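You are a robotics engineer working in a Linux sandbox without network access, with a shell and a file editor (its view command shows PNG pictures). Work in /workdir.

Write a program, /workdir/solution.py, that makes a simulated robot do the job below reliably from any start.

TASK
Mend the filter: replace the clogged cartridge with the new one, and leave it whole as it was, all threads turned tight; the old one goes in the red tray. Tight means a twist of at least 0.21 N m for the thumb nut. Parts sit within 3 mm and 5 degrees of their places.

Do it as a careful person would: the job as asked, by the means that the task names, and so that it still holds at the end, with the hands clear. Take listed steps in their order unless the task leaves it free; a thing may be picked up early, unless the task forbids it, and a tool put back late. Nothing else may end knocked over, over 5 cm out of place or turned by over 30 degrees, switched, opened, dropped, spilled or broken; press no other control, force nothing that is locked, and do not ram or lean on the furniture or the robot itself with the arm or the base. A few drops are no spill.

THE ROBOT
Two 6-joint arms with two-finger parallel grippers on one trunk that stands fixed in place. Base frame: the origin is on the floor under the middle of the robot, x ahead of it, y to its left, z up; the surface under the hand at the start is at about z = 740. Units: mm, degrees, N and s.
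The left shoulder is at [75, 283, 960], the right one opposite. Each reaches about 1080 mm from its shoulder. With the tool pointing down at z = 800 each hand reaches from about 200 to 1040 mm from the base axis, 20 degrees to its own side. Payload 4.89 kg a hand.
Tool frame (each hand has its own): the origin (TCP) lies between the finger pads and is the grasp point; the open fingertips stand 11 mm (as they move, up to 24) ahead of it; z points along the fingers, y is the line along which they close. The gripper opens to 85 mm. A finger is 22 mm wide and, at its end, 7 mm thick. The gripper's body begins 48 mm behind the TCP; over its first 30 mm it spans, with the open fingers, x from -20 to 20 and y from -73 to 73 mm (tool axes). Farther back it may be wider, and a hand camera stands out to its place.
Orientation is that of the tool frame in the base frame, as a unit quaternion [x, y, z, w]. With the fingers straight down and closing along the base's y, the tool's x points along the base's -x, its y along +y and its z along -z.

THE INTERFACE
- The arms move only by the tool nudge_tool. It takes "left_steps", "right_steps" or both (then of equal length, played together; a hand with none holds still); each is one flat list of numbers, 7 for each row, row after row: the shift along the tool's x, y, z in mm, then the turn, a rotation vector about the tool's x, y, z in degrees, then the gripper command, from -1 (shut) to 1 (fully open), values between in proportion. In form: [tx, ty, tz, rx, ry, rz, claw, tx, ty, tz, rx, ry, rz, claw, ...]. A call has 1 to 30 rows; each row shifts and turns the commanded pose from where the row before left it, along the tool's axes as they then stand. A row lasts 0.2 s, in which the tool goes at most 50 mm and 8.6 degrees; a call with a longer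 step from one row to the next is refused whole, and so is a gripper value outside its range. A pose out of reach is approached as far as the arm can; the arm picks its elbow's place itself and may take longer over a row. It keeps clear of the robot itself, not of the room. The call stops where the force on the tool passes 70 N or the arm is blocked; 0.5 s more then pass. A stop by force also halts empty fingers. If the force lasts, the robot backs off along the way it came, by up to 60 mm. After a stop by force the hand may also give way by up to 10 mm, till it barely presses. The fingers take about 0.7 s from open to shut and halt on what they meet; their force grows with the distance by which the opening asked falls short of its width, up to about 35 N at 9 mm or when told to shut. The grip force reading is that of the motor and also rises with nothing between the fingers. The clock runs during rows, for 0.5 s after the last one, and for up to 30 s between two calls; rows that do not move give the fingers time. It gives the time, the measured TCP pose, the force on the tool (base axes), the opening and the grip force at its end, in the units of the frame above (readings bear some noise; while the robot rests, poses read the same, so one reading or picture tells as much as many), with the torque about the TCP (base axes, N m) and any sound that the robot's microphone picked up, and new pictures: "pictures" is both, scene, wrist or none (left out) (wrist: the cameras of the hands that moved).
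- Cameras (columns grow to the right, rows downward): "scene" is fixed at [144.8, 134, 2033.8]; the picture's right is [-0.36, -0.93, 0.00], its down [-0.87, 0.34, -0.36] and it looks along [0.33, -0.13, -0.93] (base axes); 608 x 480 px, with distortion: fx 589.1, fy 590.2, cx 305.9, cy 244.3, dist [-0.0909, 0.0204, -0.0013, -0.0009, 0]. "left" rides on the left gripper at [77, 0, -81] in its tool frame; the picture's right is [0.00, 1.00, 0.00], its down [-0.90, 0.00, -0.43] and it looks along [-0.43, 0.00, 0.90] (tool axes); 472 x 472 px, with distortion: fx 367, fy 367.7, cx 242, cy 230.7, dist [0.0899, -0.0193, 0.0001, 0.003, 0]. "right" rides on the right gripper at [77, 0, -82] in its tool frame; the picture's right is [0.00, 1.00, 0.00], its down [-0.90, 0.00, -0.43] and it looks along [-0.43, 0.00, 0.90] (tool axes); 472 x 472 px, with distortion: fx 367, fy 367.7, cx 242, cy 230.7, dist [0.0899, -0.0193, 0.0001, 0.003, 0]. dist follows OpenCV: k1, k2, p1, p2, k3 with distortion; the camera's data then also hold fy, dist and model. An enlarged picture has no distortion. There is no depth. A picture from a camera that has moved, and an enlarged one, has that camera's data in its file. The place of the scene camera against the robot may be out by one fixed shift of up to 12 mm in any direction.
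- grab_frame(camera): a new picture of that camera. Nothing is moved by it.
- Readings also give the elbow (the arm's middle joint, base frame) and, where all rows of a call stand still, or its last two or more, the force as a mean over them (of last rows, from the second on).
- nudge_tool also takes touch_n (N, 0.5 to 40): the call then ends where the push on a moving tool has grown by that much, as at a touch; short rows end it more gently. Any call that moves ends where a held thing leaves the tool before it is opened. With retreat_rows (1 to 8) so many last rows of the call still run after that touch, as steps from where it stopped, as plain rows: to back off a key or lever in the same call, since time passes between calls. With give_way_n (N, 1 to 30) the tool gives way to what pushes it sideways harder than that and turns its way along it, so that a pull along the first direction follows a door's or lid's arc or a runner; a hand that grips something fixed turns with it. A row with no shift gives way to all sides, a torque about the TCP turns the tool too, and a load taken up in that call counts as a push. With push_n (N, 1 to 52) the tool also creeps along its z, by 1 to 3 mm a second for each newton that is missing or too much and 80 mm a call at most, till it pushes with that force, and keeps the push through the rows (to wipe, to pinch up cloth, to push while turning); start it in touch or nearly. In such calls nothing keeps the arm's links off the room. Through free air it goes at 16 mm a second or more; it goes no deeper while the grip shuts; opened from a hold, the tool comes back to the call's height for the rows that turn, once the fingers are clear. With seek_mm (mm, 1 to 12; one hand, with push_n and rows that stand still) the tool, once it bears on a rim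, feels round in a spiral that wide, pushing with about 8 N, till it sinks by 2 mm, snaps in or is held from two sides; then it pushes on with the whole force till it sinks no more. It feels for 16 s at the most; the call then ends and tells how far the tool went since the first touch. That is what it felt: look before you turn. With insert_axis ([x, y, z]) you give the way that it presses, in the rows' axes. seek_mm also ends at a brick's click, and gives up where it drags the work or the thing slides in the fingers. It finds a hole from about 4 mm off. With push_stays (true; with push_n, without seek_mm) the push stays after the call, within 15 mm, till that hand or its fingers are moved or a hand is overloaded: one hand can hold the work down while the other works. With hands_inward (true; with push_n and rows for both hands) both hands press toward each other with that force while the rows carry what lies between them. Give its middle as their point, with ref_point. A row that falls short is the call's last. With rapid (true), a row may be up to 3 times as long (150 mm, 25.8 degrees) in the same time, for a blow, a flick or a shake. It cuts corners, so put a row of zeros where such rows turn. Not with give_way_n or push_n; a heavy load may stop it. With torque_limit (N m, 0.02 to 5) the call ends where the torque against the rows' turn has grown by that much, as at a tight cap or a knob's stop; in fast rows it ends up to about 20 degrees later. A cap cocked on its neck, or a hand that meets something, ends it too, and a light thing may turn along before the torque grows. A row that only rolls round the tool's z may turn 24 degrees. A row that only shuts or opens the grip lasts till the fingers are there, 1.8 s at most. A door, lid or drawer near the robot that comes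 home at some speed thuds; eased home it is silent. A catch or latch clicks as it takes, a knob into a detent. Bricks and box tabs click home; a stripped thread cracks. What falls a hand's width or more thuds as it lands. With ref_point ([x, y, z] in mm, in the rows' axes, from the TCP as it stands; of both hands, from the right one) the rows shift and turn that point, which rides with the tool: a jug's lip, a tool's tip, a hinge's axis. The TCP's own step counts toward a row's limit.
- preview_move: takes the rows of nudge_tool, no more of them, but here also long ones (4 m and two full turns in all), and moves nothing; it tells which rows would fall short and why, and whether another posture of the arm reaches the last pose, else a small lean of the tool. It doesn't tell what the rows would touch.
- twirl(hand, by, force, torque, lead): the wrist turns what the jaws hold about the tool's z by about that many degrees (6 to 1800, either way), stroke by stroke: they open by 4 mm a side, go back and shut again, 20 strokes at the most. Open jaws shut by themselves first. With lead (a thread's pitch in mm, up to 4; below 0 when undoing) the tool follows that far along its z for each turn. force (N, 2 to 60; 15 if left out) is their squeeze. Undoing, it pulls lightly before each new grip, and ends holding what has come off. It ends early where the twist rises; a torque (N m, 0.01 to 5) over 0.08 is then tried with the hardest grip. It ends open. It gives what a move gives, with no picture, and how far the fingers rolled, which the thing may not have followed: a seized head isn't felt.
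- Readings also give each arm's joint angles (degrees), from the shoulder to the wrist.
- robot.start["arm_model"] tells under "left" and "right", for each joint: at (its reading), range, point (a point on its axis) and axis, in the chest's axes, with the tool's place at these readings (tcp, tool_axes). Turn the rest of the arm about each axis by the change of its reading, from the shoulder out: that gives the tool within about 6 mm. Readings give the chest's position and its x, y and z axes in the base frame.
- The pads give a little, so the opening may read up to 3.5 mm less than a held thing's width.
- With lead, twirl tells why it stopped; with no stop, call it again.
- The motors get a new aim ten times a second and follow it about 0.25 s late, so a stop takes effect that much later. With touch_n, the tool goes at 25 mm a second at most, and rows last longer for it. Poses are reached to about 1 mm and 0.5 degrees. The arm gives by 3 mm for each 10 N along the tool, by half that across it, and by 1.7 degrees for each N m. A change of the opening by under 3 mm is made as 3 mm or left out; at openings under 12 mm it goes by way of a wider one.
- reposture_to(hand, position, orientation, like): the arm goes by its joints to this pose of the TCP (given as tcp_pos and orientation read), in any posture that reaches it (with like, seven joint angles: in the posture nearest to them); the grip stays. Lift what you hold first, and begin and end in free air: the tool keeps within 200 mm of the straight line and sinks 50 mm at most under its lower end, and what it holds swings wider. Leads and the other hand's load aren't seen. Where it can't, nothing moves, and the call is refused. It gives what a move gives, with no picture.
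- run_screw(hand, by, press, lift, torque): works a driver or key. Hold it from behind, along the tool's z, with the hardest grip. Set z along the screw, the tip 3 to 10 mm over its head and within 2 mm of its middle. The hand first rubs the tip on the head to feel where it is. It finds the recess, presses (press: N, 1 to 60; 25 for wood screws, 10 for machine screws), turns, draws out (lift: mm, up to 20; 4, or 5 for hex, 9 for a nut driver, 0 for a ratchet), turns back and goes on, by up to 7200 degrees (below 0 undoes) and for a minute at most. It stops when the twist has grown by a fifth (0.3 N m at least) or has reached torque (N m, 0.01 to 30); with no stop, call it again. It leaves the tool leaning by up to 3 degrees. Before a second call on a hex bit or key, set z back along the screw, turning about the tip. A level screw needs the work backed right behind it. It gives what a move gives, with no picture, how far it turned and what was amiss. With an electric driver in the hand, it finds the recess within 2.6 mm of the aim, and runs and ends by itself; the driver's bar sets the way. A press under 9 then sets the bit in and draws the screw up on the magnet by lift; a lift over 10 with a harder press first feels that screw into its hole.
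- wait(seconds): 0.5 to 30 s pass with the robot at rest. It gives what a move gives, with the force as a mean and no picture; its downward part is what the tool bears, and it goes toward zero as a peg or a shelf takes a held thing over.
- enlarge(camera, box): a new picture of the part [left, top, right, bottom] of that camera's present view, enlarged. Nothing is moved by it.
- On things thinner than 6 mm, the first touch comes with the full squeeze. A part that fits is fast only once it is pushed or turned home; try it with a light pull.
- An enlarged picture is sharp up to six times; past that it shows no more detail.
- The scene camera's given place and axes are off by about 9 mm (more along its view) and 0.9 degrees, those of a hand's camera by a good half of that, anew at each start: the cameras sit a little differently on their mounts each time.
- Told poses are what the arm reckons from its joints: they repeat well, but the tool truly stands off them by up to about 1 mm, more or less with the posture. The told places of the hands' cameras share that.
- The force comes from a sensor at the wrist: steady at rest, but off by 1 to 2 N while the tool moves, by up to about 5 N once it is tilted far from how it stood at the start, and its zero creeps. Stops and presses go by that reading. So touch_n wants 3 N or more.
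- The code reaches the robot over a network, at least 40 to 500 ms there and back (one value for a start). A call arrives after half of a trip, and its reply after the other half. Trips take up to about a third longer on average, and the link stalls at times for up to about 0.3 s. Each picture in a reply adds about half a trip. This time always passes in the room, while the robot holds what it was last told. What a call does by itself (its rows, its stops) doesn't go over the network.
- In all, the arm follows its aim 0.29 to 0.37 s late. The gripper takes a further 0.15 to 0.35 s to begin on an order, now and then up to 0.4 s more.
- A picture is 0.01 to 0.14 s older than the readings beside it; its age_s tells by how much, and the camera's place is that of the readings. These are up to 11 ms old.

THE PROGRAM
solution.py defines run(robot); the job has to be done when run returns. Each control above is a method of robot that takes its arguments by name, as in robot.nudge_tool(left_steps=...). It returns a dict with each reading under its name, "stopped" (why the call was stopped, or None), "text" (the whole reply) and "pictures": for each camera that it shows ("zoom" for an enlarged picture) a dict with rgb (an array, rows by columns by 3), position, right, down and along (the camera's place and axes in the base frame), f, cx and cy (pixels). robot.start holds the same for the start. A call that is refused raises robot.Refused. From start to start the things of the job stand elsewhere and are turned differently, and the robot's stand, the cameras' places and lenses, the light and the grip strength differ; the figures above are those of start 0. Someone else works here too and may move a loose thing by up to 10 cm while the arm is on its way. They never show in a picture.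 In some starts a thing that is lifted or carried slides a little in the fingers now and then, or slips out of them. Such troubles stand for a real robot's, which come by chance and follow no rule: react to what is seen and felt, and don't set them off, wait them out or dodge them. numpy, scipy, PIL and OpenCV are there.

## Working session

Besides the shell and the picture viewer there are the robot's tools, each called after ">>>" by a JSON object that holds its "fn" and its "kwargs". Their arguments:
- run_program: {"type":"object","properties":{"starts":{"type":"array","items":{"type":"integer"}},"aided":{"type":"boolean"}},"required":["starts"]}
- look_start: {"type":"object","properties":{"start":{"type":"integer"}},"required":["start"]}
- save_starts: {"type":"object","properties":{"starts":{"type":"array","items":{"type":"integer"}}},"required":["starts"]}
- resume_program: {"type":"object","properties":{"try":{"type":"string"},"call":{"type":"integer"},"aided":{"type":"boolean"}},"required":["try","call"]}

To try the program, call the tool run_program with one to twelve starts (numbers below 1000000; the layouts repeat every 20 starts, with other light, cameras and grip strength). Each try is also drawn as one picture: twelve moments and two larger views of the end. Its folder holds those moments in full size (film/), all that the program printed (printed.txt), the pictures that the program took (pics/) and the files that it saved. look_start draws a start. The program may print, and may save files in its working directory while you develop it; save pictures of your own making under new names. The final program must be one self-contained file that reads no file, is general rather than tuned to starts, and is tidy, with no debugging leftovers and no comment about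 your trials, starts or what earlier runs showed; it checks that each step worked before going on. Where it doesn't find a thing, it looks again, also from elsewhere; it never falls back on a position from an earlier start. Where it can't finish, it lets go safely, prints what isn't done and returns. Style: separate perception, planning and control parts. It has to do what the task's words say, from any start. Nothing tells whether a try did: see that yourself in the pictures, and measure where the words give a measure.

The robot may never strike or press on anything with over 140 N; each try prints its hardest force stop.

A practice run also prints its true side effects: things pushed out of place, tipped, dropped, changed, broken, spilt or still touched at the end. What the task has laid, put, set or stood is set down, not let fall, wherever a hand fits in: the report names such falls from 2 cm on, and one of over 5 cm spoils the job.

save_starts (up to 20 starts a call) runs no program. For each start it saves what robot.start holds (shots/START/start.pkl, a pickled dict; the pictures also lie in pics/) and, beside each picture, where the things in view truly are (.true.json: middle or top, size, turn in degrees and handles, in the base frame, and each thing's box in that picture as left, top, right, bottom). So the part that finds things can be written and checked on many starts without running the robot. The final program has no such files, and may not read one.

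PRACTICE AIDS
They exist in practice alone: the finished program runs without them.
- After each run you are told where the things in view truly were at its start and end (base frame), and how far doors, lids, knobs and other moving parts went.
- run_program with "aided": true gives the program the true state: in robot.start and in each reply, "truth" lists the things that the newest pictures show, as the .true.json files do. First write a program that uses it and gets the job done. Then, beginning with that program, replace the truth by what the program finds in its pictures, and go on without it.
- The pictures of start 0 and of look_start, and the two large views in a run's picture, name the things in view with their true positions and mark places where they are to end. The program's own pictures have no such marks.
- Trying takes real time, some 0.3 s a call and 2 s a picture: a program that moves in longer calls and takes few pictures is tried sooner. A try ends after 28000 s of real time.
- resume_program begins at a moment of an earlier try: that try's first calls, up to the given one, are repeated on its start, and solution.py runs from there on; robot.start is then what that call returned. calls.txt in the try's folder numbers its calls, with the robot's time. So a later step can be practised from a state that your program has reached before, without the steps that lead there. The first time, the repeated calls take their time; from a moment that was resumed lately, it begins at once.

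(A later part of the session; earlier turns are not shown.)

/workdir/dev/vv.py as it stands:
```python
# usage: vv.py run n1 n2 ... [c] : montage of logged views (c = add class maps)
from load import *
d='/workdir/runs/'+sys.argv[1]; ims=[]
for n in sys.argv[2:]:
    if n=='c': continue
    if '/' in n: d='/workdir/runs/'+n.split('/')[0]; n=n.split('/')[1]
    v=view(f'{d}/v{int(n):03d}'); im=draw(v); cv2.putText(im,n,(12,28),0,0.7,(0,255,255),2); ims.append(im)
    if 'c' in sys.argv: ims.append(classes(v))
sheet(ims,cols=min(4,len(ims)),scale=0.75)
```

>>> {"fn": "run_program", "kwargs": {"starts": [12,13,14,15,16,17,18,19,0,1,2,5], "aided": true}}

```text
start 12: the program ran to its end; ended at 177 s after 103 calls; force stops 0; side effects: none; picture: runs/015_start12/film.png
truly, at the start (base frame, mm): new cartridge middle [669.0, 85.0, 770.0], turned 134.0 degrees; clear sleeve middle [533.0, 0.0, 798.0], turned -90.0 degrees; filter lid middle [533.0, 0.0, 837.0], turned -90.0 degrees; clamp bar middle [533.0, 0.0, 854.0], turned -90.0 degrees; thumb nut middle [533.0, 60.0, 869.0], turned -90.0 degrees; thumb nut middle [533.0, -60.0, 869.0], turned -90.0 degrees; clogged cartridge middle [533.0, 0.0, 792.0], turned -90.0 degrees; red tray top [588.0, -300.0, 744.0], turned 180.0 degrees; red tray middle [588.0, -300.0, 757.0], turned -90.0 degrees
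truly, at the end (base frame, mm): new cartridge middle [669.0, 85.0, 770.0], turned 134.0 degrees; clear sleeve middle [533.0, 0.0, 798.0], turned -90.0 degrees; filter lid middle [533.0, 0.0, 837.0], turned -90.0 degrees; clamp bar middle [533.0, 0.0, 854.0], turned -90.0 degrees; thumb nut middle [533.0, 60.0, 869.0], turned -90.0 degrees; thumb nut middle [485.0, -169.0, 748.0], turned -46.0 degrees; clogged cartridge middle [533.0, 0.0, 792.0], turned -90.0 degrees; red tray top [588.0, -300.0, 744.0], turned 180.0 degrees; red tray middle [588.0, -300.0, 757.0], turned -90.0 degrees; leaflet middle [914.0, -46.0, 873.0], turned -100.0 degrees
[177] .py", line 688, in go
    return self.follow(straight_way(start, end, step, pivot=pivot), pause, **limit)
           ~~~~~~~~~~~^^^^^^^^^^^^^^^^^^^^^^^^^^^^^^^^^^^^^^^^^^^^^^^^^^^^^^^^^^^^^
  File "solution.py", line 1374, in _f
    finally: log('   ', _state(s), limit or '')
                        ~~~~~~^^^
  File "solution.py", line 1371, in _state
    def _state(s): return f"#{_S['calls']} t{_S['t']:.0f} {s.side[0]} {s.tool[:3,3]} yaw {s.state[3]:.0f} tilt {s.state[4]:.0f} w {s.wrist:.0f} d {(s.aim-s.tool)[:3,3]} op {s.opening} F {_S['last'][s.side+'_contact_force']} Mz {s.twist} {(_S['last']['stopped'] or '').split('):')[-1][:40]}"
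                                                                                                                                                                                           ~~~~~~~~~~^^^^^^^^^^^^^^^^^^^^^^^^^
KeyError: 'right_contact_force'

time 177.1 calls 103

start 13: the program ran to its end; ended at 302 s after 164 calls; force stops 0; side effects: none; picture: runs/015_start13/film.png
truly, at the start (base frame, mm): new cartridge middle [718.0, 218.0, 770.0], turned 57.0 degrees; clear sleeve middle [583.0, 50.0, 798.0], turned -90.0 degrees; filter lid middle [583.0, 50.0, 837.0], turned -90.0 degrees; clamp bar middle [583.0, 50.0, 854.0], turned -90.0 degrees; thumb nut middle [583.0, 110.0, 869.0], turned -90.0 degrees; thumb nut middle [583.0, -10.0, 869.0], turned -90.0 degrees; clogged cartridge middle [583.0, 50.0, 792.0], turned -90.0 degrees; red tray top [638.0, -250.0, 744.0], turned 180.0 degrees; red tray middle [638.0, -250.0, 757.0], turned -90.0 degrees
truly, at the end (base frame, mm): new cartridge middle [718.0, 218.0, 770.0], turned 57.0 degrees; clear sleeve middle [583.0, 50.0, 798.0], turned -90.0 degrees; filter lid middle [583.0, 50.0, 837.0], turned -90.0 degrees; clamp bar middle [583.0, 50.0, 854.0], turned -90.0 degrees; thumb nut middle [473.0, -60.0, 748.0], turned -25.0 degrees; thumb nut middle [545.0, -120.0, 748.0], turned -45.0 degrees; clogged cartridge middle [583.0, 50.0, 792.0], turned -90.0 degrees; red tray top [638.0, -250.0, 744.0], turned 180.0 degrees; red tray middle [638.0, -250.0, 757.0], turned -90.0 degrees
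[302] .py", line 688, in go
    return self.follow(straight_way(start, end, step, pivot=pivot), pause, **limit)
           ~~~~~~~~~~~^^^^^^^^^^^^^^^^^^^^^^^^^^^^^^^^^^^^^^^^^^^^^^^^^^^^^^^^^^^^^
  File "solution.py", line 1374, in _f
    finally: log('   ', _state(s), limit or '')
                        ~~~~~~^^^
  File "solution.py", line 1371, in _state
    def _state(s): return f"#{_S['calls']} t{_S['t']:.0f} {s.side[0]} {s.tool[:3,3]} yaw {s.state[3]:.0f} tilt {s.state[4]:.0f} w {s.wrist:.0f} d {(s.aim-s.tool)[:3,3]} op {s.opening} F {_S['last'][s.side+'_contact_force']} Mz {s.twist} {(_S['last']['stopped'] or '').split('):')[-1][:40]}"
                                                                                                                                                                                           ~~~~~~~~~~^^^^^^^^^^^^^^^^^^^^^^^^^
KeyError: 'right_contact_force'

time 301.8 calls 164

start 14: the program ran to its end; ended at 171 s after 102 calls; force stops 0; side effects: rf nut1 is still touched; picture: runs/015_start14/film.png
truly, at the start (base frame, mm): new cartridge middle [620.0, 244.0, 770.0], turned -16.0 degrees; clear sleeve middle [483.0, -50.0, 798.0], turned -90.0 degrees; filter lid middle [483.0, -50.0, 837.0], turned -90.0 degrees; clamp bar middle [483.0, -50.0, 854.0], turned -90.0 degrees; thumb nut middle [483.0, 10.0, 869.0], turned -90.0 degrees; thumb nut middle [483.0, -110.0, 869.0], turned -90.0 degrees; clogged cartridge middle [483.0, -50.0, 792.0], turned -90.0 degrees; red tray top [538.0, -350.0, 744.0], turned 180.0 degrees; red tray middle [538.0, -350.0, 757.0], turned -90.0 degrees
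truly, at the end (base frame, mm): new cartridge middle [620.0, 244.0, 770.0], turned -16.0 degrees; clear sleeve middle [483.0, -50.0, 798.0], turned -90.0 degrees; filter lid middle [483.0, -50.0, 837.0], turned -90.0 degrees; clamp bar middle [483.0, -50.0, 854.0], turned -90.0 degrees; thumb nut middle [483.0, 10.0, 869.0], turned -90.0 degrees; thumb nut middle [175.0, -282.0, 750.0], turned 17.0 degrees; clogged cartridge middle [483.0, -50.0, 792.0], turned -90.0 degrees; red tray middle [538.0, -350.0, 757.0], turned -90.0 degrees; leaflet middle [845.0, -156.0, 873.0], turned -75.0 degrees
[171] .py", line 688, in go
    return self.follow(straight_way(start, end, step, pivot=pivot), pause, **limit)
           ~~~~~~~~~~~^^^^^^^^^^^^^^^^^^^^^^^^^^^^^^^^^^^^^^^^^^^^^^^^^^^^^^^^^^^^^
  File "solution.py", line 1374, in _f
    finally: log('   ', _state(s), limit or '')
                        ~~~~~~^^^
  File "solution.py", line 1371, in _state
    def _state(s): return f"#{_S['calls']} t{_S['t']:.0f} {s.side[0]} {s.tool[:3,3]} yaw {s.state[3]:.0f} tilt {s.state[4]:.0f} w {s.wrist:.0f} d {(s.aim-s.tool)[:3,3]} op {s.opening} F {_S['last'][s.side+'_contact_force']} Mz {s.twist} {(_S['last']['stopped'] or '').split('):')[-1][:40]}"
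                                                                                                                                                                                           ~~~~~~~~~~^^^^^^^^^^^^^^^^^^^^^^^^^
KeyError: 'right_contact_force'

time 170.6 calls 102

start 15: the program ran to its end; ended at 315 s after 166 calls; force stops 0; side effects: none; picture: runs/015_start15/film.png
truly, at the start (base frame, mm): new cartridge middle [460.0, 26.0, 770.0], turned 2.0 degrees; clear sleeve middle [583.0, 0.0, 798.0], turned -90.0 degrees; filter lid middle [583.0, 0.0, 837.0], turned -90.0 degrees; clamp bar middle [583.0, 0.0, 854.0], turned -90.0 degrees; thumb nut middle [583.0, 60.0, 869.0], turned -90.0 degrees; thumb nut middle [583.0, -60.0, 869.0], turned -90.0 degrees; clogged cartridge middle [583.0, 0.0, 792.0], turned -90.0 degrees; red tray top [638.0, -300.0, 744.0], turned 180.0 degrees; red tray middle [638.0, -300.0, 757.0], turned -90.0 degrees
truly, at the end (base frame, mm): new cartridge middle [460.0, 26.0, 770.0], turned 2.0 degrees; clear sleeve middle [583.0, 0.0, 798.0], turned -90.0 degrees; filter lid middle [583.0, 0.0, 837.0], turned -90.0 degrees; clamp bar middle [583.0, 0.0, 854.0], turned -90.0 degrees; thumb nut middle [393.0, -349.0, 748.0], turned 20.0 degrees; thumb nut middle [543.0, -170.0, 748.0], turned -44.0 degrees; clogged cartridge middle [583.0, 0.0, 792.0], turned -90.0 degrees; red tray top [638.0, -300.0, 744.0], turned 180.0 degrees; red tray middle [638.0, -300.0, 757.0], turned -90.0 degrees
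[314] .py", line 688, in go
    return self.follow(straight_way(start, end, step, pivot=pivot), pause, **limit)
           ~~~~~~~~~~~^^^^^^^^^^^^^^^^^^^^^^^^^^^^^^^^^^^^^^^^^^^^^^^^^^^^^^^^^^^^^
  File "solution.py", line 1374, in _f
    finally: log('   ', _state(s), limit or '')
                        ~~~~~~^^^
  File "solution.py", line 1371, in _state
    def _state(s): return f"#{_S['calls']} t{_S['t']:.0f} {s.side[0]} {s.tool[:3,3]} yaw {s.state[3]:.0f} tilt {s.state[4]:.0f} w {s.wrist:.0f} d {(s.aim-s.tool)[:3,3]} op {s.opening} F {_S['last'][s.side+'_contact_force']} Mz {s.twist} {(_S['last']['stopped'] or '').split('):')[-1][:40]}"
                                                                                                                                                                                           ~~~~~~~~~~^^^^^^^^^^^^^^^^^^^^^^^^^
KeyError: 'right_contact_force'

time 314.2 calls 166

start 16: the program ran to its end; ended at 330 s after 184 calls; force stops 0; side effects: none; picture: runs/015_start16/film.png
truly, at the start (base frame, mm): new cartridge middle [508.0, 173.0, 770.0], turned 100.0 degrees; clear sleeve middle [533.0, 0.0, 798.0], turned -90.0 degrees; filter lid middle [533.0, 0.0, 837.0], turned -90.0 degrees; clamp bar middle [533.0, 0.0, 854.0], turned -90.0 degrees; thumb nut middle [533.0, 60.0, 869.0], turned -90.0 degrees; thumb nut middle [533.0, -60.0, 869.0], turned -90.0 degrees; clogged cartridge middle [533.0, 0.0, 792.0], turned -90.0 degrees; red tray top [588.0, -300.0, 744.0], turned 180.0 degrees; red tray middle [588.0, -300.0, 757.0], turned -90.0 degrees
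truly, at the end (base frame, mm): new cartridge middle [508.0, 173.0, 770.0], turned 100.0 degrees; clear sleeve middle [533.0, 0.0, 798.0], turned -90.0 degrees; filter lid middle [533.0, 0.0, 837.0], turned -90.0 degrees; clamp bar middle [468.0, -130.0, 754.0], turned -83.0 degrees; thumb nut middle [414.0, -127.0, 748.0], turned -36.0 degrees; thumb nut middle [494.0, -171.0, 748.0], turned -44.0 degrees; clogged cartridge middle [533.0, 0.0, 792.0], turned -90.0 degrees; red tray top [588.0, -300.0, 744.0], turned 180.0 degrees; red tray middle [588.0, -300.0, 757.0], turned -90.0 degrees
[330] .py", line 688, in go
    return self.follow(straight_way(start, end, step, pivot=pivot), pause, **limit)
           ~~~~~~~~~~~^^^^^^^^^^^^^^^^^^^^^^^^^^^^^^^^^^^^^^^^^^^^^^^^^^^^^^^^^^^^^
  File "solution.py", line 1374, in _f
    finally: log('   ', _state(s), limit or '')
                        ~~~~~~^^^
  File "solution.py", line 1371, in _state
    def _state(s): return f"#{_S['calls']} t{_S['t']:.0f} {s.side[0]} {s.tool[:3,3]} yaw {s.state[3]:.0f} tilt {s.state[4]:.0f} w {s.wrist:.0f} d {(s.aim-s.tool)[:3,3]} op {s.opening} F {_S['last'][s.side+'_contact_force']} Mz {s.twist} {(_S['last']['stopped'] or '').split('):')[-1][:40]}"
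                                                                                                                                                                                           ~~~~~~~~~~^^^^^^^^^^^^^^^^^^^^^^^^^
KeyError: 'right_contact_force'

time 330.2 calls 184

start 17: the program ran to its end; ended at 204 s after 101 calls; force stops 0; side effects: none; picture: runs/015_start17/film.png
truly, at the start (base frame, mm): new cartridge middle [629.0, 275.0, 770.0], turned -87.0 degrees; clear sleeve middle [583.0, -100.0, 798.0], turned -90.0 degrees; filter lid middle [583.0, -100.0, 837.0], turned -90.0 degrees; clamp bar middle [583.0, -100.0, 854.0], turned -90.0 degrees; thumb nut middle [583.0, -40.0, 869.0], turned -90.0 degrees; thumb nut middle [583.0, -160.0, 869.0], turned -90.0 degrees; clogged cartridge middle [583.0, -100.0, 792.0], turned -90.0 degrees; red tray top [638.0, -400.0, 744.0], turned 180.0 degrees; red tray middle [638.0, -400.0, 757.0], turned -90.0 degrees; leaflet middle [962.0, -236.0, 873.0], turned -98.0 degrees
truly, at the end (base frame, mm): new cartridge middle [629.0, 275.0, 770.0], turned -87.0 degrees; clear sleeve middle [583.0, -100.0, 798.0], turned -90.0 degrees; filter lid middle [583.0, -100.0, 837.0], turned -90.0 degrees; clamp bar middle [583.0, -100.0, 854.0], turned -90.0 degrees; thumb nut middle [583.0, -40.0, 869.0], turned -90.0 degrees; thumb nut middle [551.0, -253.0, 755.0], turned -18.0 degrees; clogged cartridge middle [583.0, -100.0, 792.0], turned -90.0 degrees; red tray middle [638.0, -400.0, 757.0], turned -90.0 degrees; leaflet middle [962.0, -236.0, 873.0], turned -98.0 degrees
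[204] .py", line 688, in go
    return self.follow(straight_way(start, end, step, pivot=pivot), pause, **limit)
           ~~~~~~~~~~~^^^^^^^^^^^^^^^^^^^^^^^^^^^^^^^^^^^^^^^^^^^^^^^^^^^^^^^^^^^^^
  File "solution.py", line 1374, in _f
    finally: log('   ', _state(s), limit or '')
                        ~~~~~~^^^
  File "solution.py", line 1371, in _state
    def _state(s): return f"#{_S['calls']} t{_S['t']:.0f} {s.side[0]} {s.tool[:3,3]} yaw {s.state[3]:.0f} tilt {s.state[4]:.0f} w {s.wrist:.0f} d {(s.aim-s.tool)[:3,3]} op {s.opening} F {_S['last'][s.side+'_contact_force']} Mz {s.twist} {(_S['last']['stopped'] or '').split('):')[-1][:40]}"
                                                                                                                                                                                           ~~~~~~~~~~^^^^^^^^^^^^^^^^^^^^^^^^^
KeyError: 'right_contact_force'

time 203.5 calls 101

start 18: the program ran to its end; ended at 178 s after 107 calls; force stops 0; side effects: none; picture: runs/015_start18/film.png
truly, at the start (base frame, mm): new cartridge middle [449.0, 157.0, 770.0], turned 124.0 degrees; clear sleeve middle [633.0, -100.0, 798.0], turned -90.0 degrees; filter lid middle [633.0, -100.0, 837.0], turned -90.0 degrees; clamp bar middle [633.0, -100.0, 854.0], turned -90.0 degrees; thumb nut middle [633.0, -40.0, 869.0], turned -90.0 degrees; thumb nut middle [633.0, -160.0, 869.0], turned -90.0 degrees; clogged cartridge middle [633.0, -100.0, 792.0], turned -90.0 degrees; red tray top [688.0, -400.0, 744.0], turned 180.0 degrees; red tray middle [688.0, -400.0, 757.0], turned -90.0 degrees
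truly, at the end (base frame, mm): new cartridge middle [449.0, 157.0, 770.0], turned 124.0 degrees; clear sleeve middle [633.0, -100.0, 798.0], turned -90.0 degrees; filter lid middle [633.0, -100.0, 837.0], turned -90.0 degrees; clamp bar middle [633.0, -100.0, 854.0], turned -90.0 degrees; thumb nut middle [633.0, -40.0, 869.0], turned -90.0 degrees; thumb nut middle [592.0, -271.0, 748.0], turned -21.0 degrees; clogged cartridge middle [633.0, -100.0, 792.0], turned -90.0 degrees; red tray middle [688.0, -400.0, 757.0], turned -90.0 degrees; leaflet middle [883.0, -88.0, 873.0], turned -83.0 degrees
[178] .py", line 688, in go
    return self.follow(straight_way(start, end, step, pivot=pivot), pause, **limit)
           ~~~~~~~~~~~^^^^^^^^^^^^^^^^^^^^^^^^^^^^^^^^^^^^^^^^^^^^^^^^^^^^^^^^^^^^^
  File "solution.py", line 1374, in _f
    finally: log('   ', _state(s), limit or '')
                        ~~~~~~^^^
  File "solution.py", line 1371, in _state
    def _state(s): return f"#{_S['calls']} t{_S['t']:.0f} {s.side[0]} {s.tool[:3,3]} yaw {s.state[3]:.0f} tilt {s.state[4]:.0f} w {s.wrist:.0f} d {(s.aim-s.tool)[:3,3]} op {s.opening} F {_S['last'][s.side+'_contact_force']} Mz {s.twist} {(_S['last']['stopped'] or '').split('):')[-1][:40]}"
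                                                                                                                                                                                           ~~~~~~~~~~^^^^^^^^^^^^^^^^^^^^^^^^^
KeyError: 'right_contact_force'

time 177.8 calls 107

start 19: the program ran to its end; ended at 340 s after 184 calls; force stops 0; side effects: none; picture: runs/015_start19/film.png
truly, at the start (base frame, mm): new cartridge middle [598.0, 215.0, 770.0], turned -7.0 degrees; clear sleeve middle [483.0, 0.0, 798.0], turned -90.0 degrees; filter lid middle [483.0, 0.0, 837.0], turned -90.0 degrees; clamp bar middle [483.0, 0.0, 854.0], turned -90.0 degrees; thumb nut middle [483.0, 60.0, 869.0], turned -90.0 degrees; thumb nut middle [483.0, -60.0, 869.0], turned -90.0 degrees; clogged cartridge middle [483.0, 0.0, 792.0], turned -90.0 degrees; red tray top [538.0, -300.0, 744.0], turned 180.0 degrees; red tray middle [538.0, -300.0, 757.0], turned -90.0 degrees; leaflet middle [777.0, -24.0, 873.0], turned -94.0 degrees
truly, at the end (base frame, mm): new cartridge middle [598.0, 215.0, 770.0], turned -7.0 degrees; clear sleeve middle [483.0, 0.0, 798.0], turned -90.0 degrees; filter lid middle [483.0, 0.0, 837.0], turned -90.0 degrees; clamp bar middle [395.0, -216.0, 746.0], turned -90.0 degrees; thumb nut middle [264.0, 2.0, 748.0], turned 108.0 degrees; thumb nut middle [443.0, -170.0, 748.0], turned -44.0 degrees; clogged cartridge middle [483.0, 0.0, 792.0], turned -90.0 degrees; red tray top [538.0, -300.0, 744.0], turned 180.0 degrees; red tray middle [538.0, -300.0, 757.0], turned -90.0 degrees
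[339] .py", line 688, in go
    return self.follow(straight_way(start, end, step, pivot=pivot), pause, **limit)
           ~~~~~~~~~~~^^^^^^^^^^^^^^^^^^^^^^^^^^^^^^^^^^^^^^^^^^^^^^^^^^^^^^^^^^^^^
  File "solution.py", line 1374, in _f
    finally: log('   ', _state(s), limit or '')
                        ~~~~~~^^^
  File "solution.py", line 1371, in _state
    def _state(s): return f"#{_S['calls']} t{_S['t']:.0f} {s.side[0]} {s.tool[:3,3]} yaw {s.state[3]:.0f} tilt {s.state[4]:.0f} w {s.wrist:.0f} d {(s.aim-s.tool)[:3,3]} op {s.opening} F {_S['last'][s.side+'_contact_force']} Mz {s.twist} {(_S['last']['stopped'] or '').split('):')[-1][:40]}"
                                                                                                                                                                                           ~~~~~~~~~~^^^^^^^^^^^^^^^^^^^^^^^^^
KeyError: 'right_contact_force'

time 339.3 calls 184

start 0: the program ran to its end; ended at 224 s after 104 calls; force stops 0; side effects: none; picture: runs/015_start0/film.png
truly, at the start (base frame, mm): new cartridge middle [568.0, 231.0, 770.0], turned 109.0 degrees; clear sleeve middle [583.0, 50.0, 798.0], turned -90.0 degrees; filter lid middle [583.0, 50.0, 837.0], turned -90.0 degrees; clamp bar middle [583.0, 50.0, 854.0], turned -90.0 degrees; thumb nut middle [583.0, 110.0, 869.0], turned -90.0 degrees; thumb nut middle [583.0, -10.0, 869.0], turned -90.0 degrees; clogged cartridge middle [583.0, 50.0, 792.0], turned -90.0 degrees; red tray top [638.0, -250.0, 744.0], turned 180.0 degrees; red tray middle [638.0, -250.0, 757.0], turned -90.0 degrees
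truly, at the end (base frame, mm): new cartridge middle [568.0, 231.0, 770.0], turned 109.0 degrees; clear sleeve middle [583.0, 50.0, 798.0], turned -90.0 degrees; filter lid middle [583.0, 50.0, 837.0], turned -90.0 degrees; clamp bar middle [583.0, 50.0, 854.0], turned -90.0 degrees; thumb nut middle [583.0, 110.0, 869.0], turned -90.0 degrees; thumb nut middle [543.0, -119.0, 748.0], turned -43.0 degrees; clogged cartridge middle [583.0, 50.0, 792.0], turned -90.0 degrees; red tray middle [638.0, -250.0, 757.0], turned -90.0 degrees; leaflet middle [909.0, 140.0, 873.0], turned -78.0 degrees
[224] .py", line 688, in go
    return self.follow(straight_way(start, end, step, pivot=pivot), pause, **limit)
           ~~~~~~~~~~~^^^^^^^^^^^^^^^^^^^^^^^^^^^^^^^^^^^^^^^^^^^^^^^^^^^^^^^^^^^^^
  File "solution.py", line 1374, in _f
    finally: log('   ', _state(s), limit or '')
                        ~~~~~~^^^
  File "solution.py", line 1371, in _state
    def _state(s): return f"#{_S['calls']} t{_S['t']:.0f} {s.side[0]} {s.tool[:3,3]} yaw {s.state[3]:.0f} tilt {s.state[4]:.0f} w {s.wrist:.0f} d {(s.aim-s.tool)[:3,3]} op {s.opening} F {_S['last'][s.side+'_contact_force']} Mz {s.twist} {(_S['last']['stopped'] or '').split('):')[-1][:40]}"
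                                                                                                                                                                                           ~~~~~~~~~~^^^^^^^^^^^^^^^^^^^^^^^^^
KeyError: 'right_contact_force'

time 223.5 calls 104

start 1: the program ran to its end; ended at 317 s after 181 calls; force stops 0; side effects: none; picture: runs/015_start1/film.png
truly, at the start (base frame, mm): new cartridge middle [551.0, 317.0, 770.0], turned 114.0 degrees; clear sleeve middle [483.0, -100.0, 798.0], turned -90.0 degrees; filter lid middle [483.0, -100.0, 837.0], turned -90.0 degrees; clamp bar middle [483.0, -100.0, 854.0], turned -90.0 degrees; thumb nut middle [483.0, -40.0, 869.0], turned -90.0 degrees; thumb nut middle [483.0, -160.0, 869.0], turned -90.0 degrees; clogged cartridge middle [483.0, -100.0, 792.0], turned -90.0 degrees; red tray top [538.0, -400.0, 744.0], turned -180.0 degrees; leaflet middle [723.0, -236.0, 873.0], turned -91.0 degrees; red tray middle [538.0, -400.0, 757.0], turned -90.0 degrees
truly, at the end (base frame, mm): new cartridge middle [551.0, 317.0, 770.0], turned 114.0 degrees; clear sleeve middle [483.0, -100.0, 798.0], turned -90.0 degrees; filter lid middle [483.0, -100.0, 837.0], turned -90.0 degrees; clamp bar middle [483.0, -100.0, 854.0], turned -90.0 degrees; thumb nut middle [494.0, -67.0, 875.0], turned 15.0 degrees; thumb nut middle [434.0, -270.0, 748.0], turned -75.0 degrees; clogged cartridge middle [483.0, -100.0, 792.0], turned -90.0 degrees; leaflet middle [723.0, -236.0, 873.0], turned -91.0 degrees; red tray middle [538.0, -400.0, 757.0], turned -90.0 degrees
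[317] .py", line 688, in go
    return self.follow(straight_way(start, end, step, pivot=pivot), pause, **limit)
           ~~~~~~~~~~~^^^^^^^^^^^^^^^^^^^^^^^^^^^^^^^^^^^^^^^^^^^^^^^^^^^^^^^^^^^^^
  File "solution.py", line 1374, in _f
    finally: log('   ', _state(s), limit or '')
                        ~~~~~~^^^
  File "solution.py", line 1371, in _state
    def _state(s): return f"#{_S['calls']} t{_S['t']:.0f} {s.side[0]} {s.tool[:3,3]} yaw {s.state[3]:.0f} tilt {s.state[4]:.0f} w {s.wrist:.0f} d {(s.aim-s.tool)[:3,3]} op {s.opening} F {_S['last'][s.side+'_contact_force']} Mz {s.twist} {(_S['last']['stopped'] or '').split('):')[-1][:40]}"
                                                                                                                                                                                           ~~~~~~~~~~^^^^^^^^^^^^^^^^^^^^^^^^^
KeyError: 'right_contact_force'

time 317.1 calls 181

start 2: the program ran to its end; ended at 338 s after 186 calls; force stops 0; side effects: none; picture: runs/015_start2/film.png
truly, at the start (base frame, mm): new cartridge middle [639.0, 251.0, 770.0], turned 65.0 degrees; clear sleeve middle [533.0, 100.0, 798.0], turned -90.0 degrees; filter lid middle [533.0, 100.0, 837.0], turned -90.0 degrees; clamp bar middle [533.0, 100.0, 854.0], turned -90.0 degrees; thumb nut middle [533.0, 160.0, 869.0], turned -90.0 degrees; thumb nut middle [533.0, 40.0, 869.0], turned -90.0 degrees; clogged cartridge middle [533.0, 100.0, 792.0], turned -90.0 degrees; red tray top [588.0, -200.0, 744.0], turned 180.0 degrees; red tray middle [588.0, -200.0, 757.0], turned -90.0 degrees
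truly, at the end (base frame, mm): new cartridge middle [639.0, 251.0, 770.0], turned 65.0 degrees; clear sleeve middle [533.0, 100.0, 798.0], turned -90.0 degrees; filter lid middle [533.0, 100.0, 837.0], turned -90.0 degrees; clamp bar middle [386.0, -59.0, 746.0], turned -75.0 degrees; thumb nut middle [436.0, -54.0, 748.0], turned -120.0 degrees; clogged cartridge middle [533.0, 100.0, 792.0], turned -90.0 degrees; red tray middle [588.0, -200.0, 757.0], turned -90.0 degrees
[338] .py", line 688, in go
    return self.follow(straight_way(start, end, step, pivot=pivot), pause, **limit)
           ~~~~~~~~~~~^^^^^^^^^^^^^^^^^^^^^^^^^^^^^^^^^^^^^^^^^^^^^^^^^^^^^^^^^^^^^
  File "solution.py", line 1374, in _f
    finally: log('   ', _state(s), limit or '')
                        ~~~~~~^^^
  File "solution.py", line 1371, in _state
    def _state(s): return f"#{_S['calls']} t{_S['t']:.0f} {s.side[0]} {s.tool[:3,3]} yaw {s.state[3]:.0f} tilt {s.state[4]:.0f} w {s.wrist:.0f} d {(s.aim-s.tool)[:3,3]} op {s.opening} F {_S['last'][s.side+'_contact_force']} Mz {s.twist} {(_S['last']['stopped'] or '').split('):')[-1][:40]}"
                                                                                                                                                                                           ~~~~~~~~~~^^^^^^^^^^^^^^^^^^^^^^^^^
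KeyError: 'right_contact_force'

time 337.8 calls 186

start 5: the program ran to its end; ended at 595 s after 345 calls; force stops 0; side effects: none; picture: runs/015_start5/film.png
truly, at the start (base frame, mm): new cartridge middle [380.0, 93.0, 770.0], turned 57.0 degrees; clear sleeve middle [483.0, -50.0, 798.0], turned -90.0 degrees; filter lid middle [483.0, -50.0, 837.0], turned -90.0 degrees; clamp bar middle [483.0, -50.0, 854.0], turned -90.0 degrees; thumb nut middle [483.0, 10.0, 869.0], turned -90.0 degrees; thumb nut middle [483.0, -110.0, 869.0], turned -90.0 degrees; clogged cartridge middle [483.0, -50.0, 792.0], turned -90.0 degrees; red tray top [538.0, -350.0, 744.0], turned -180.0 degrees; red tray middle [538.0, -350.0, 757.0], turned -90.0 degrees
truly, at the end (base frame, mm): new cartridge middle [380.0, 93.0, 770.0], turned 57.0 degrees; clear sleeve middle [483.0, -50.0, 798.0], turned -90.0 degrees; filter lid middle [483.0, -50.0, 837.0], turned -90.0 degrees; clamp bar middle [483.0, -50.0, 854.0], turned -90.0 degrees; thumb nut middle [435.0, -152.0, 755.0], turned -67.0 degrees; thumb nut middle [441.0, -220.0, 748.0], turned -44.0 degrees; clogged cartridge middle [483.0, -50.0, 792.0], turned -90.0 degrees; red tray top [538.0, -350.0, 744.0], turned -180.0 degrees; red tray middle [538.0, -350.0, 757.0], turned -90.0 degrees; plastic plant pot middle [678.0, -650.0, 800.0], turned -90.0 degrees
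[591] Stopped: the thumb nut couldn't be handled. Not done: take the second nut off; take the bar off; take the lid off; take the sleeve
time 595.2 calls 345
```

```bash
cd /workdir && grep -h DROP\  runs/015_start*/log.txt; grep -v "^    #" runs/015_start5/log.txt | awk '/DROP /{f=1} f' | cut -c1-150 | head -40
```

```text
DROP thumb nut from [-41, -169, 106] -> [([-1, 61, 128], 0), ([-41, -168, 8], 0)]
DROP thumb nut from [13, -11, 159] -> [([11, 33, 135], 90), ([-49, -170, 8], 0)]
DROP thumb nut from [-39, -170, 106] -> [([0, 60, 129], 0), ([-48, -169, 8], 0)]
DROP thumb nut from [-112, -119, 80] -> [([-110, -110, 8], 0), ([-38, -170, 8], 0)]
DROP thumb nut from [-26, -135, 158] -> [([0, 60, 130], 0), ([-308, -232, 10], 16)]
DROP thumb nut from [-111, -119, 80] -> [([-191, -348, 7], 180), ([-41, -169, 7], 0)]
DROP clamp bar from [-98, -188, 157] -> [([-65, -130, 14], 90)]
DROP thumb nut from [-40, -171, 80] -> [([-1, 61, 129], 0), ([-33, -152, 15], 90)]
DROP thumb nut from [-40, -170, 120] -> [([0, 60, 130], 0), ([-41, -171, 8], 0)]
DROP clamp bar from [-111, -259, 155] -> [([-88, -216, 6], 0)]
DROP clamp bar from [-83, -204, 156] -> [([-147, -159, 6], 180)]
```

```bash
cd /workdir && grep -v "^    #" runs/015_start5/log.txt | awk '/slipped/{f=1} f' | cut -c1-170 | head -24; grep -B5 slipped runs/015_start5/log.txt | head -8 | cut -c1-150; cd dev; python3 vv.py 015_start5 21 22 23 24
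```

```text
## The thumb nut: it slipped out of the fingers.
>> take thumb nut
    VIEW v020 #166 thunut [435, -152, 755] tilt 90; thunut [441, -220, 748]
  = sight [ 426.37 -153.69  754.8 ] z-axis [0.92 0.38 0.  ] yaw 22.4
  = grasp_options [[22.0, 0.0], [22.0, 35.0]]
    VIEW v021 #171 clesle [483, -50, 798]; fillid [483, -50, 837]; clabar [483, -50, 854]; thunut [435, -152, 755] tilt 90; thunut [441, -220, 748]; clocar [483, -50, 792
  = sight [ 427.25 -155.75  754.8 ] z-axis [0.92 0.4  0.  ] yaw 23.8
## The thumb nut has to be stood up.
    VIEW v022 #176 
  = choose_turning_spot (array([ 372.56, -380.14,  739.8 ]), -90)
    VIEW v023 #180 clesle [483, -50, 798]; fillid [483, -50, 837]; clabar [483, -50, 854]; thunut [435, -152, 755] tilt 90; thunut [441, -220, 748]; clocar [483, -50, 792
  = sight [ 426.65 -154.82  754.8 ] z-axis [0.91 0.41 0.  ] yaw 24.1
  = grasp_options [[24.0, 0.0], [24.0, 35.0]]
    VIEW v024 #185 clesle [483, -50, 798]; fillid [483, -50, 837]; clabar [483, -50, 854]; thunut [435, -152, 755] tilt 90; thunut [441, -220, 748]; clocar [483, -50, 792
  = sight [ 427.06 -155.56  754.8 ] z-axis [0.92 0.4  0.  ] yaw 23.7
## The thumb nut: the hand met something on its way down.
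>> take thumb nut
    VIEW v025 #192 clesle [483, -50, 798]; fillid [483, -50, 837]; clabar [483, -50, 854]; thunut [435, -152, 755] tilt 90; thunut [441, -220, 748]; clocar [483, -50, 792
  = sight [ 426.7  -154.97  754.8 ] z-axis [0.9  0.43 0.  ] yaw 25.2
  = grasp_options [[25.0, 0.0], [25.0, 35.0]]
    VIEW v026 #197 clesle [483, -50, 798]; fillid [483, -50, 837]; clabar [483, -50, 854]; thunut [435, -152, 755] tilt 90; thunut [441, -220, 748]; clocar [483, -50, 792
  = sight [ 427.11 -155.66  754.8 ] z-axis [0.92 0.4  0.  ] yaw 23.6
## The thumb nut has to be stood up.
    VIEW v027 #202 
>> park thumb nut
    #158 t302 r [481.5  10.4 925.1] yaw 198 tilt 0 w -165 d [ 0.53 -0.54 -1.8 ] op 28.8 F [0.1, -0.3, 0.1] Mz -0.02  
    #159 t305 r [ 372.9 -170.3  924.7] yaw 90 tilt 0 w -72 d [-0.34  0.16 -1.4 ] op 28.8 F [-0.1, -0.2, 0.3] Mz 0.0  
    SOUND heard: thud
    #160 t307 r [ 372.6 -170.3  872.5] yaw 91 tilt 0 w -72 d [0. 0. 0.] op 0.0 F [-0.1, -0.1, 0.0] Mz 0.0  the held thing left the tool; the comma 
## The thumb nut: it slipped out of the fingers.
```

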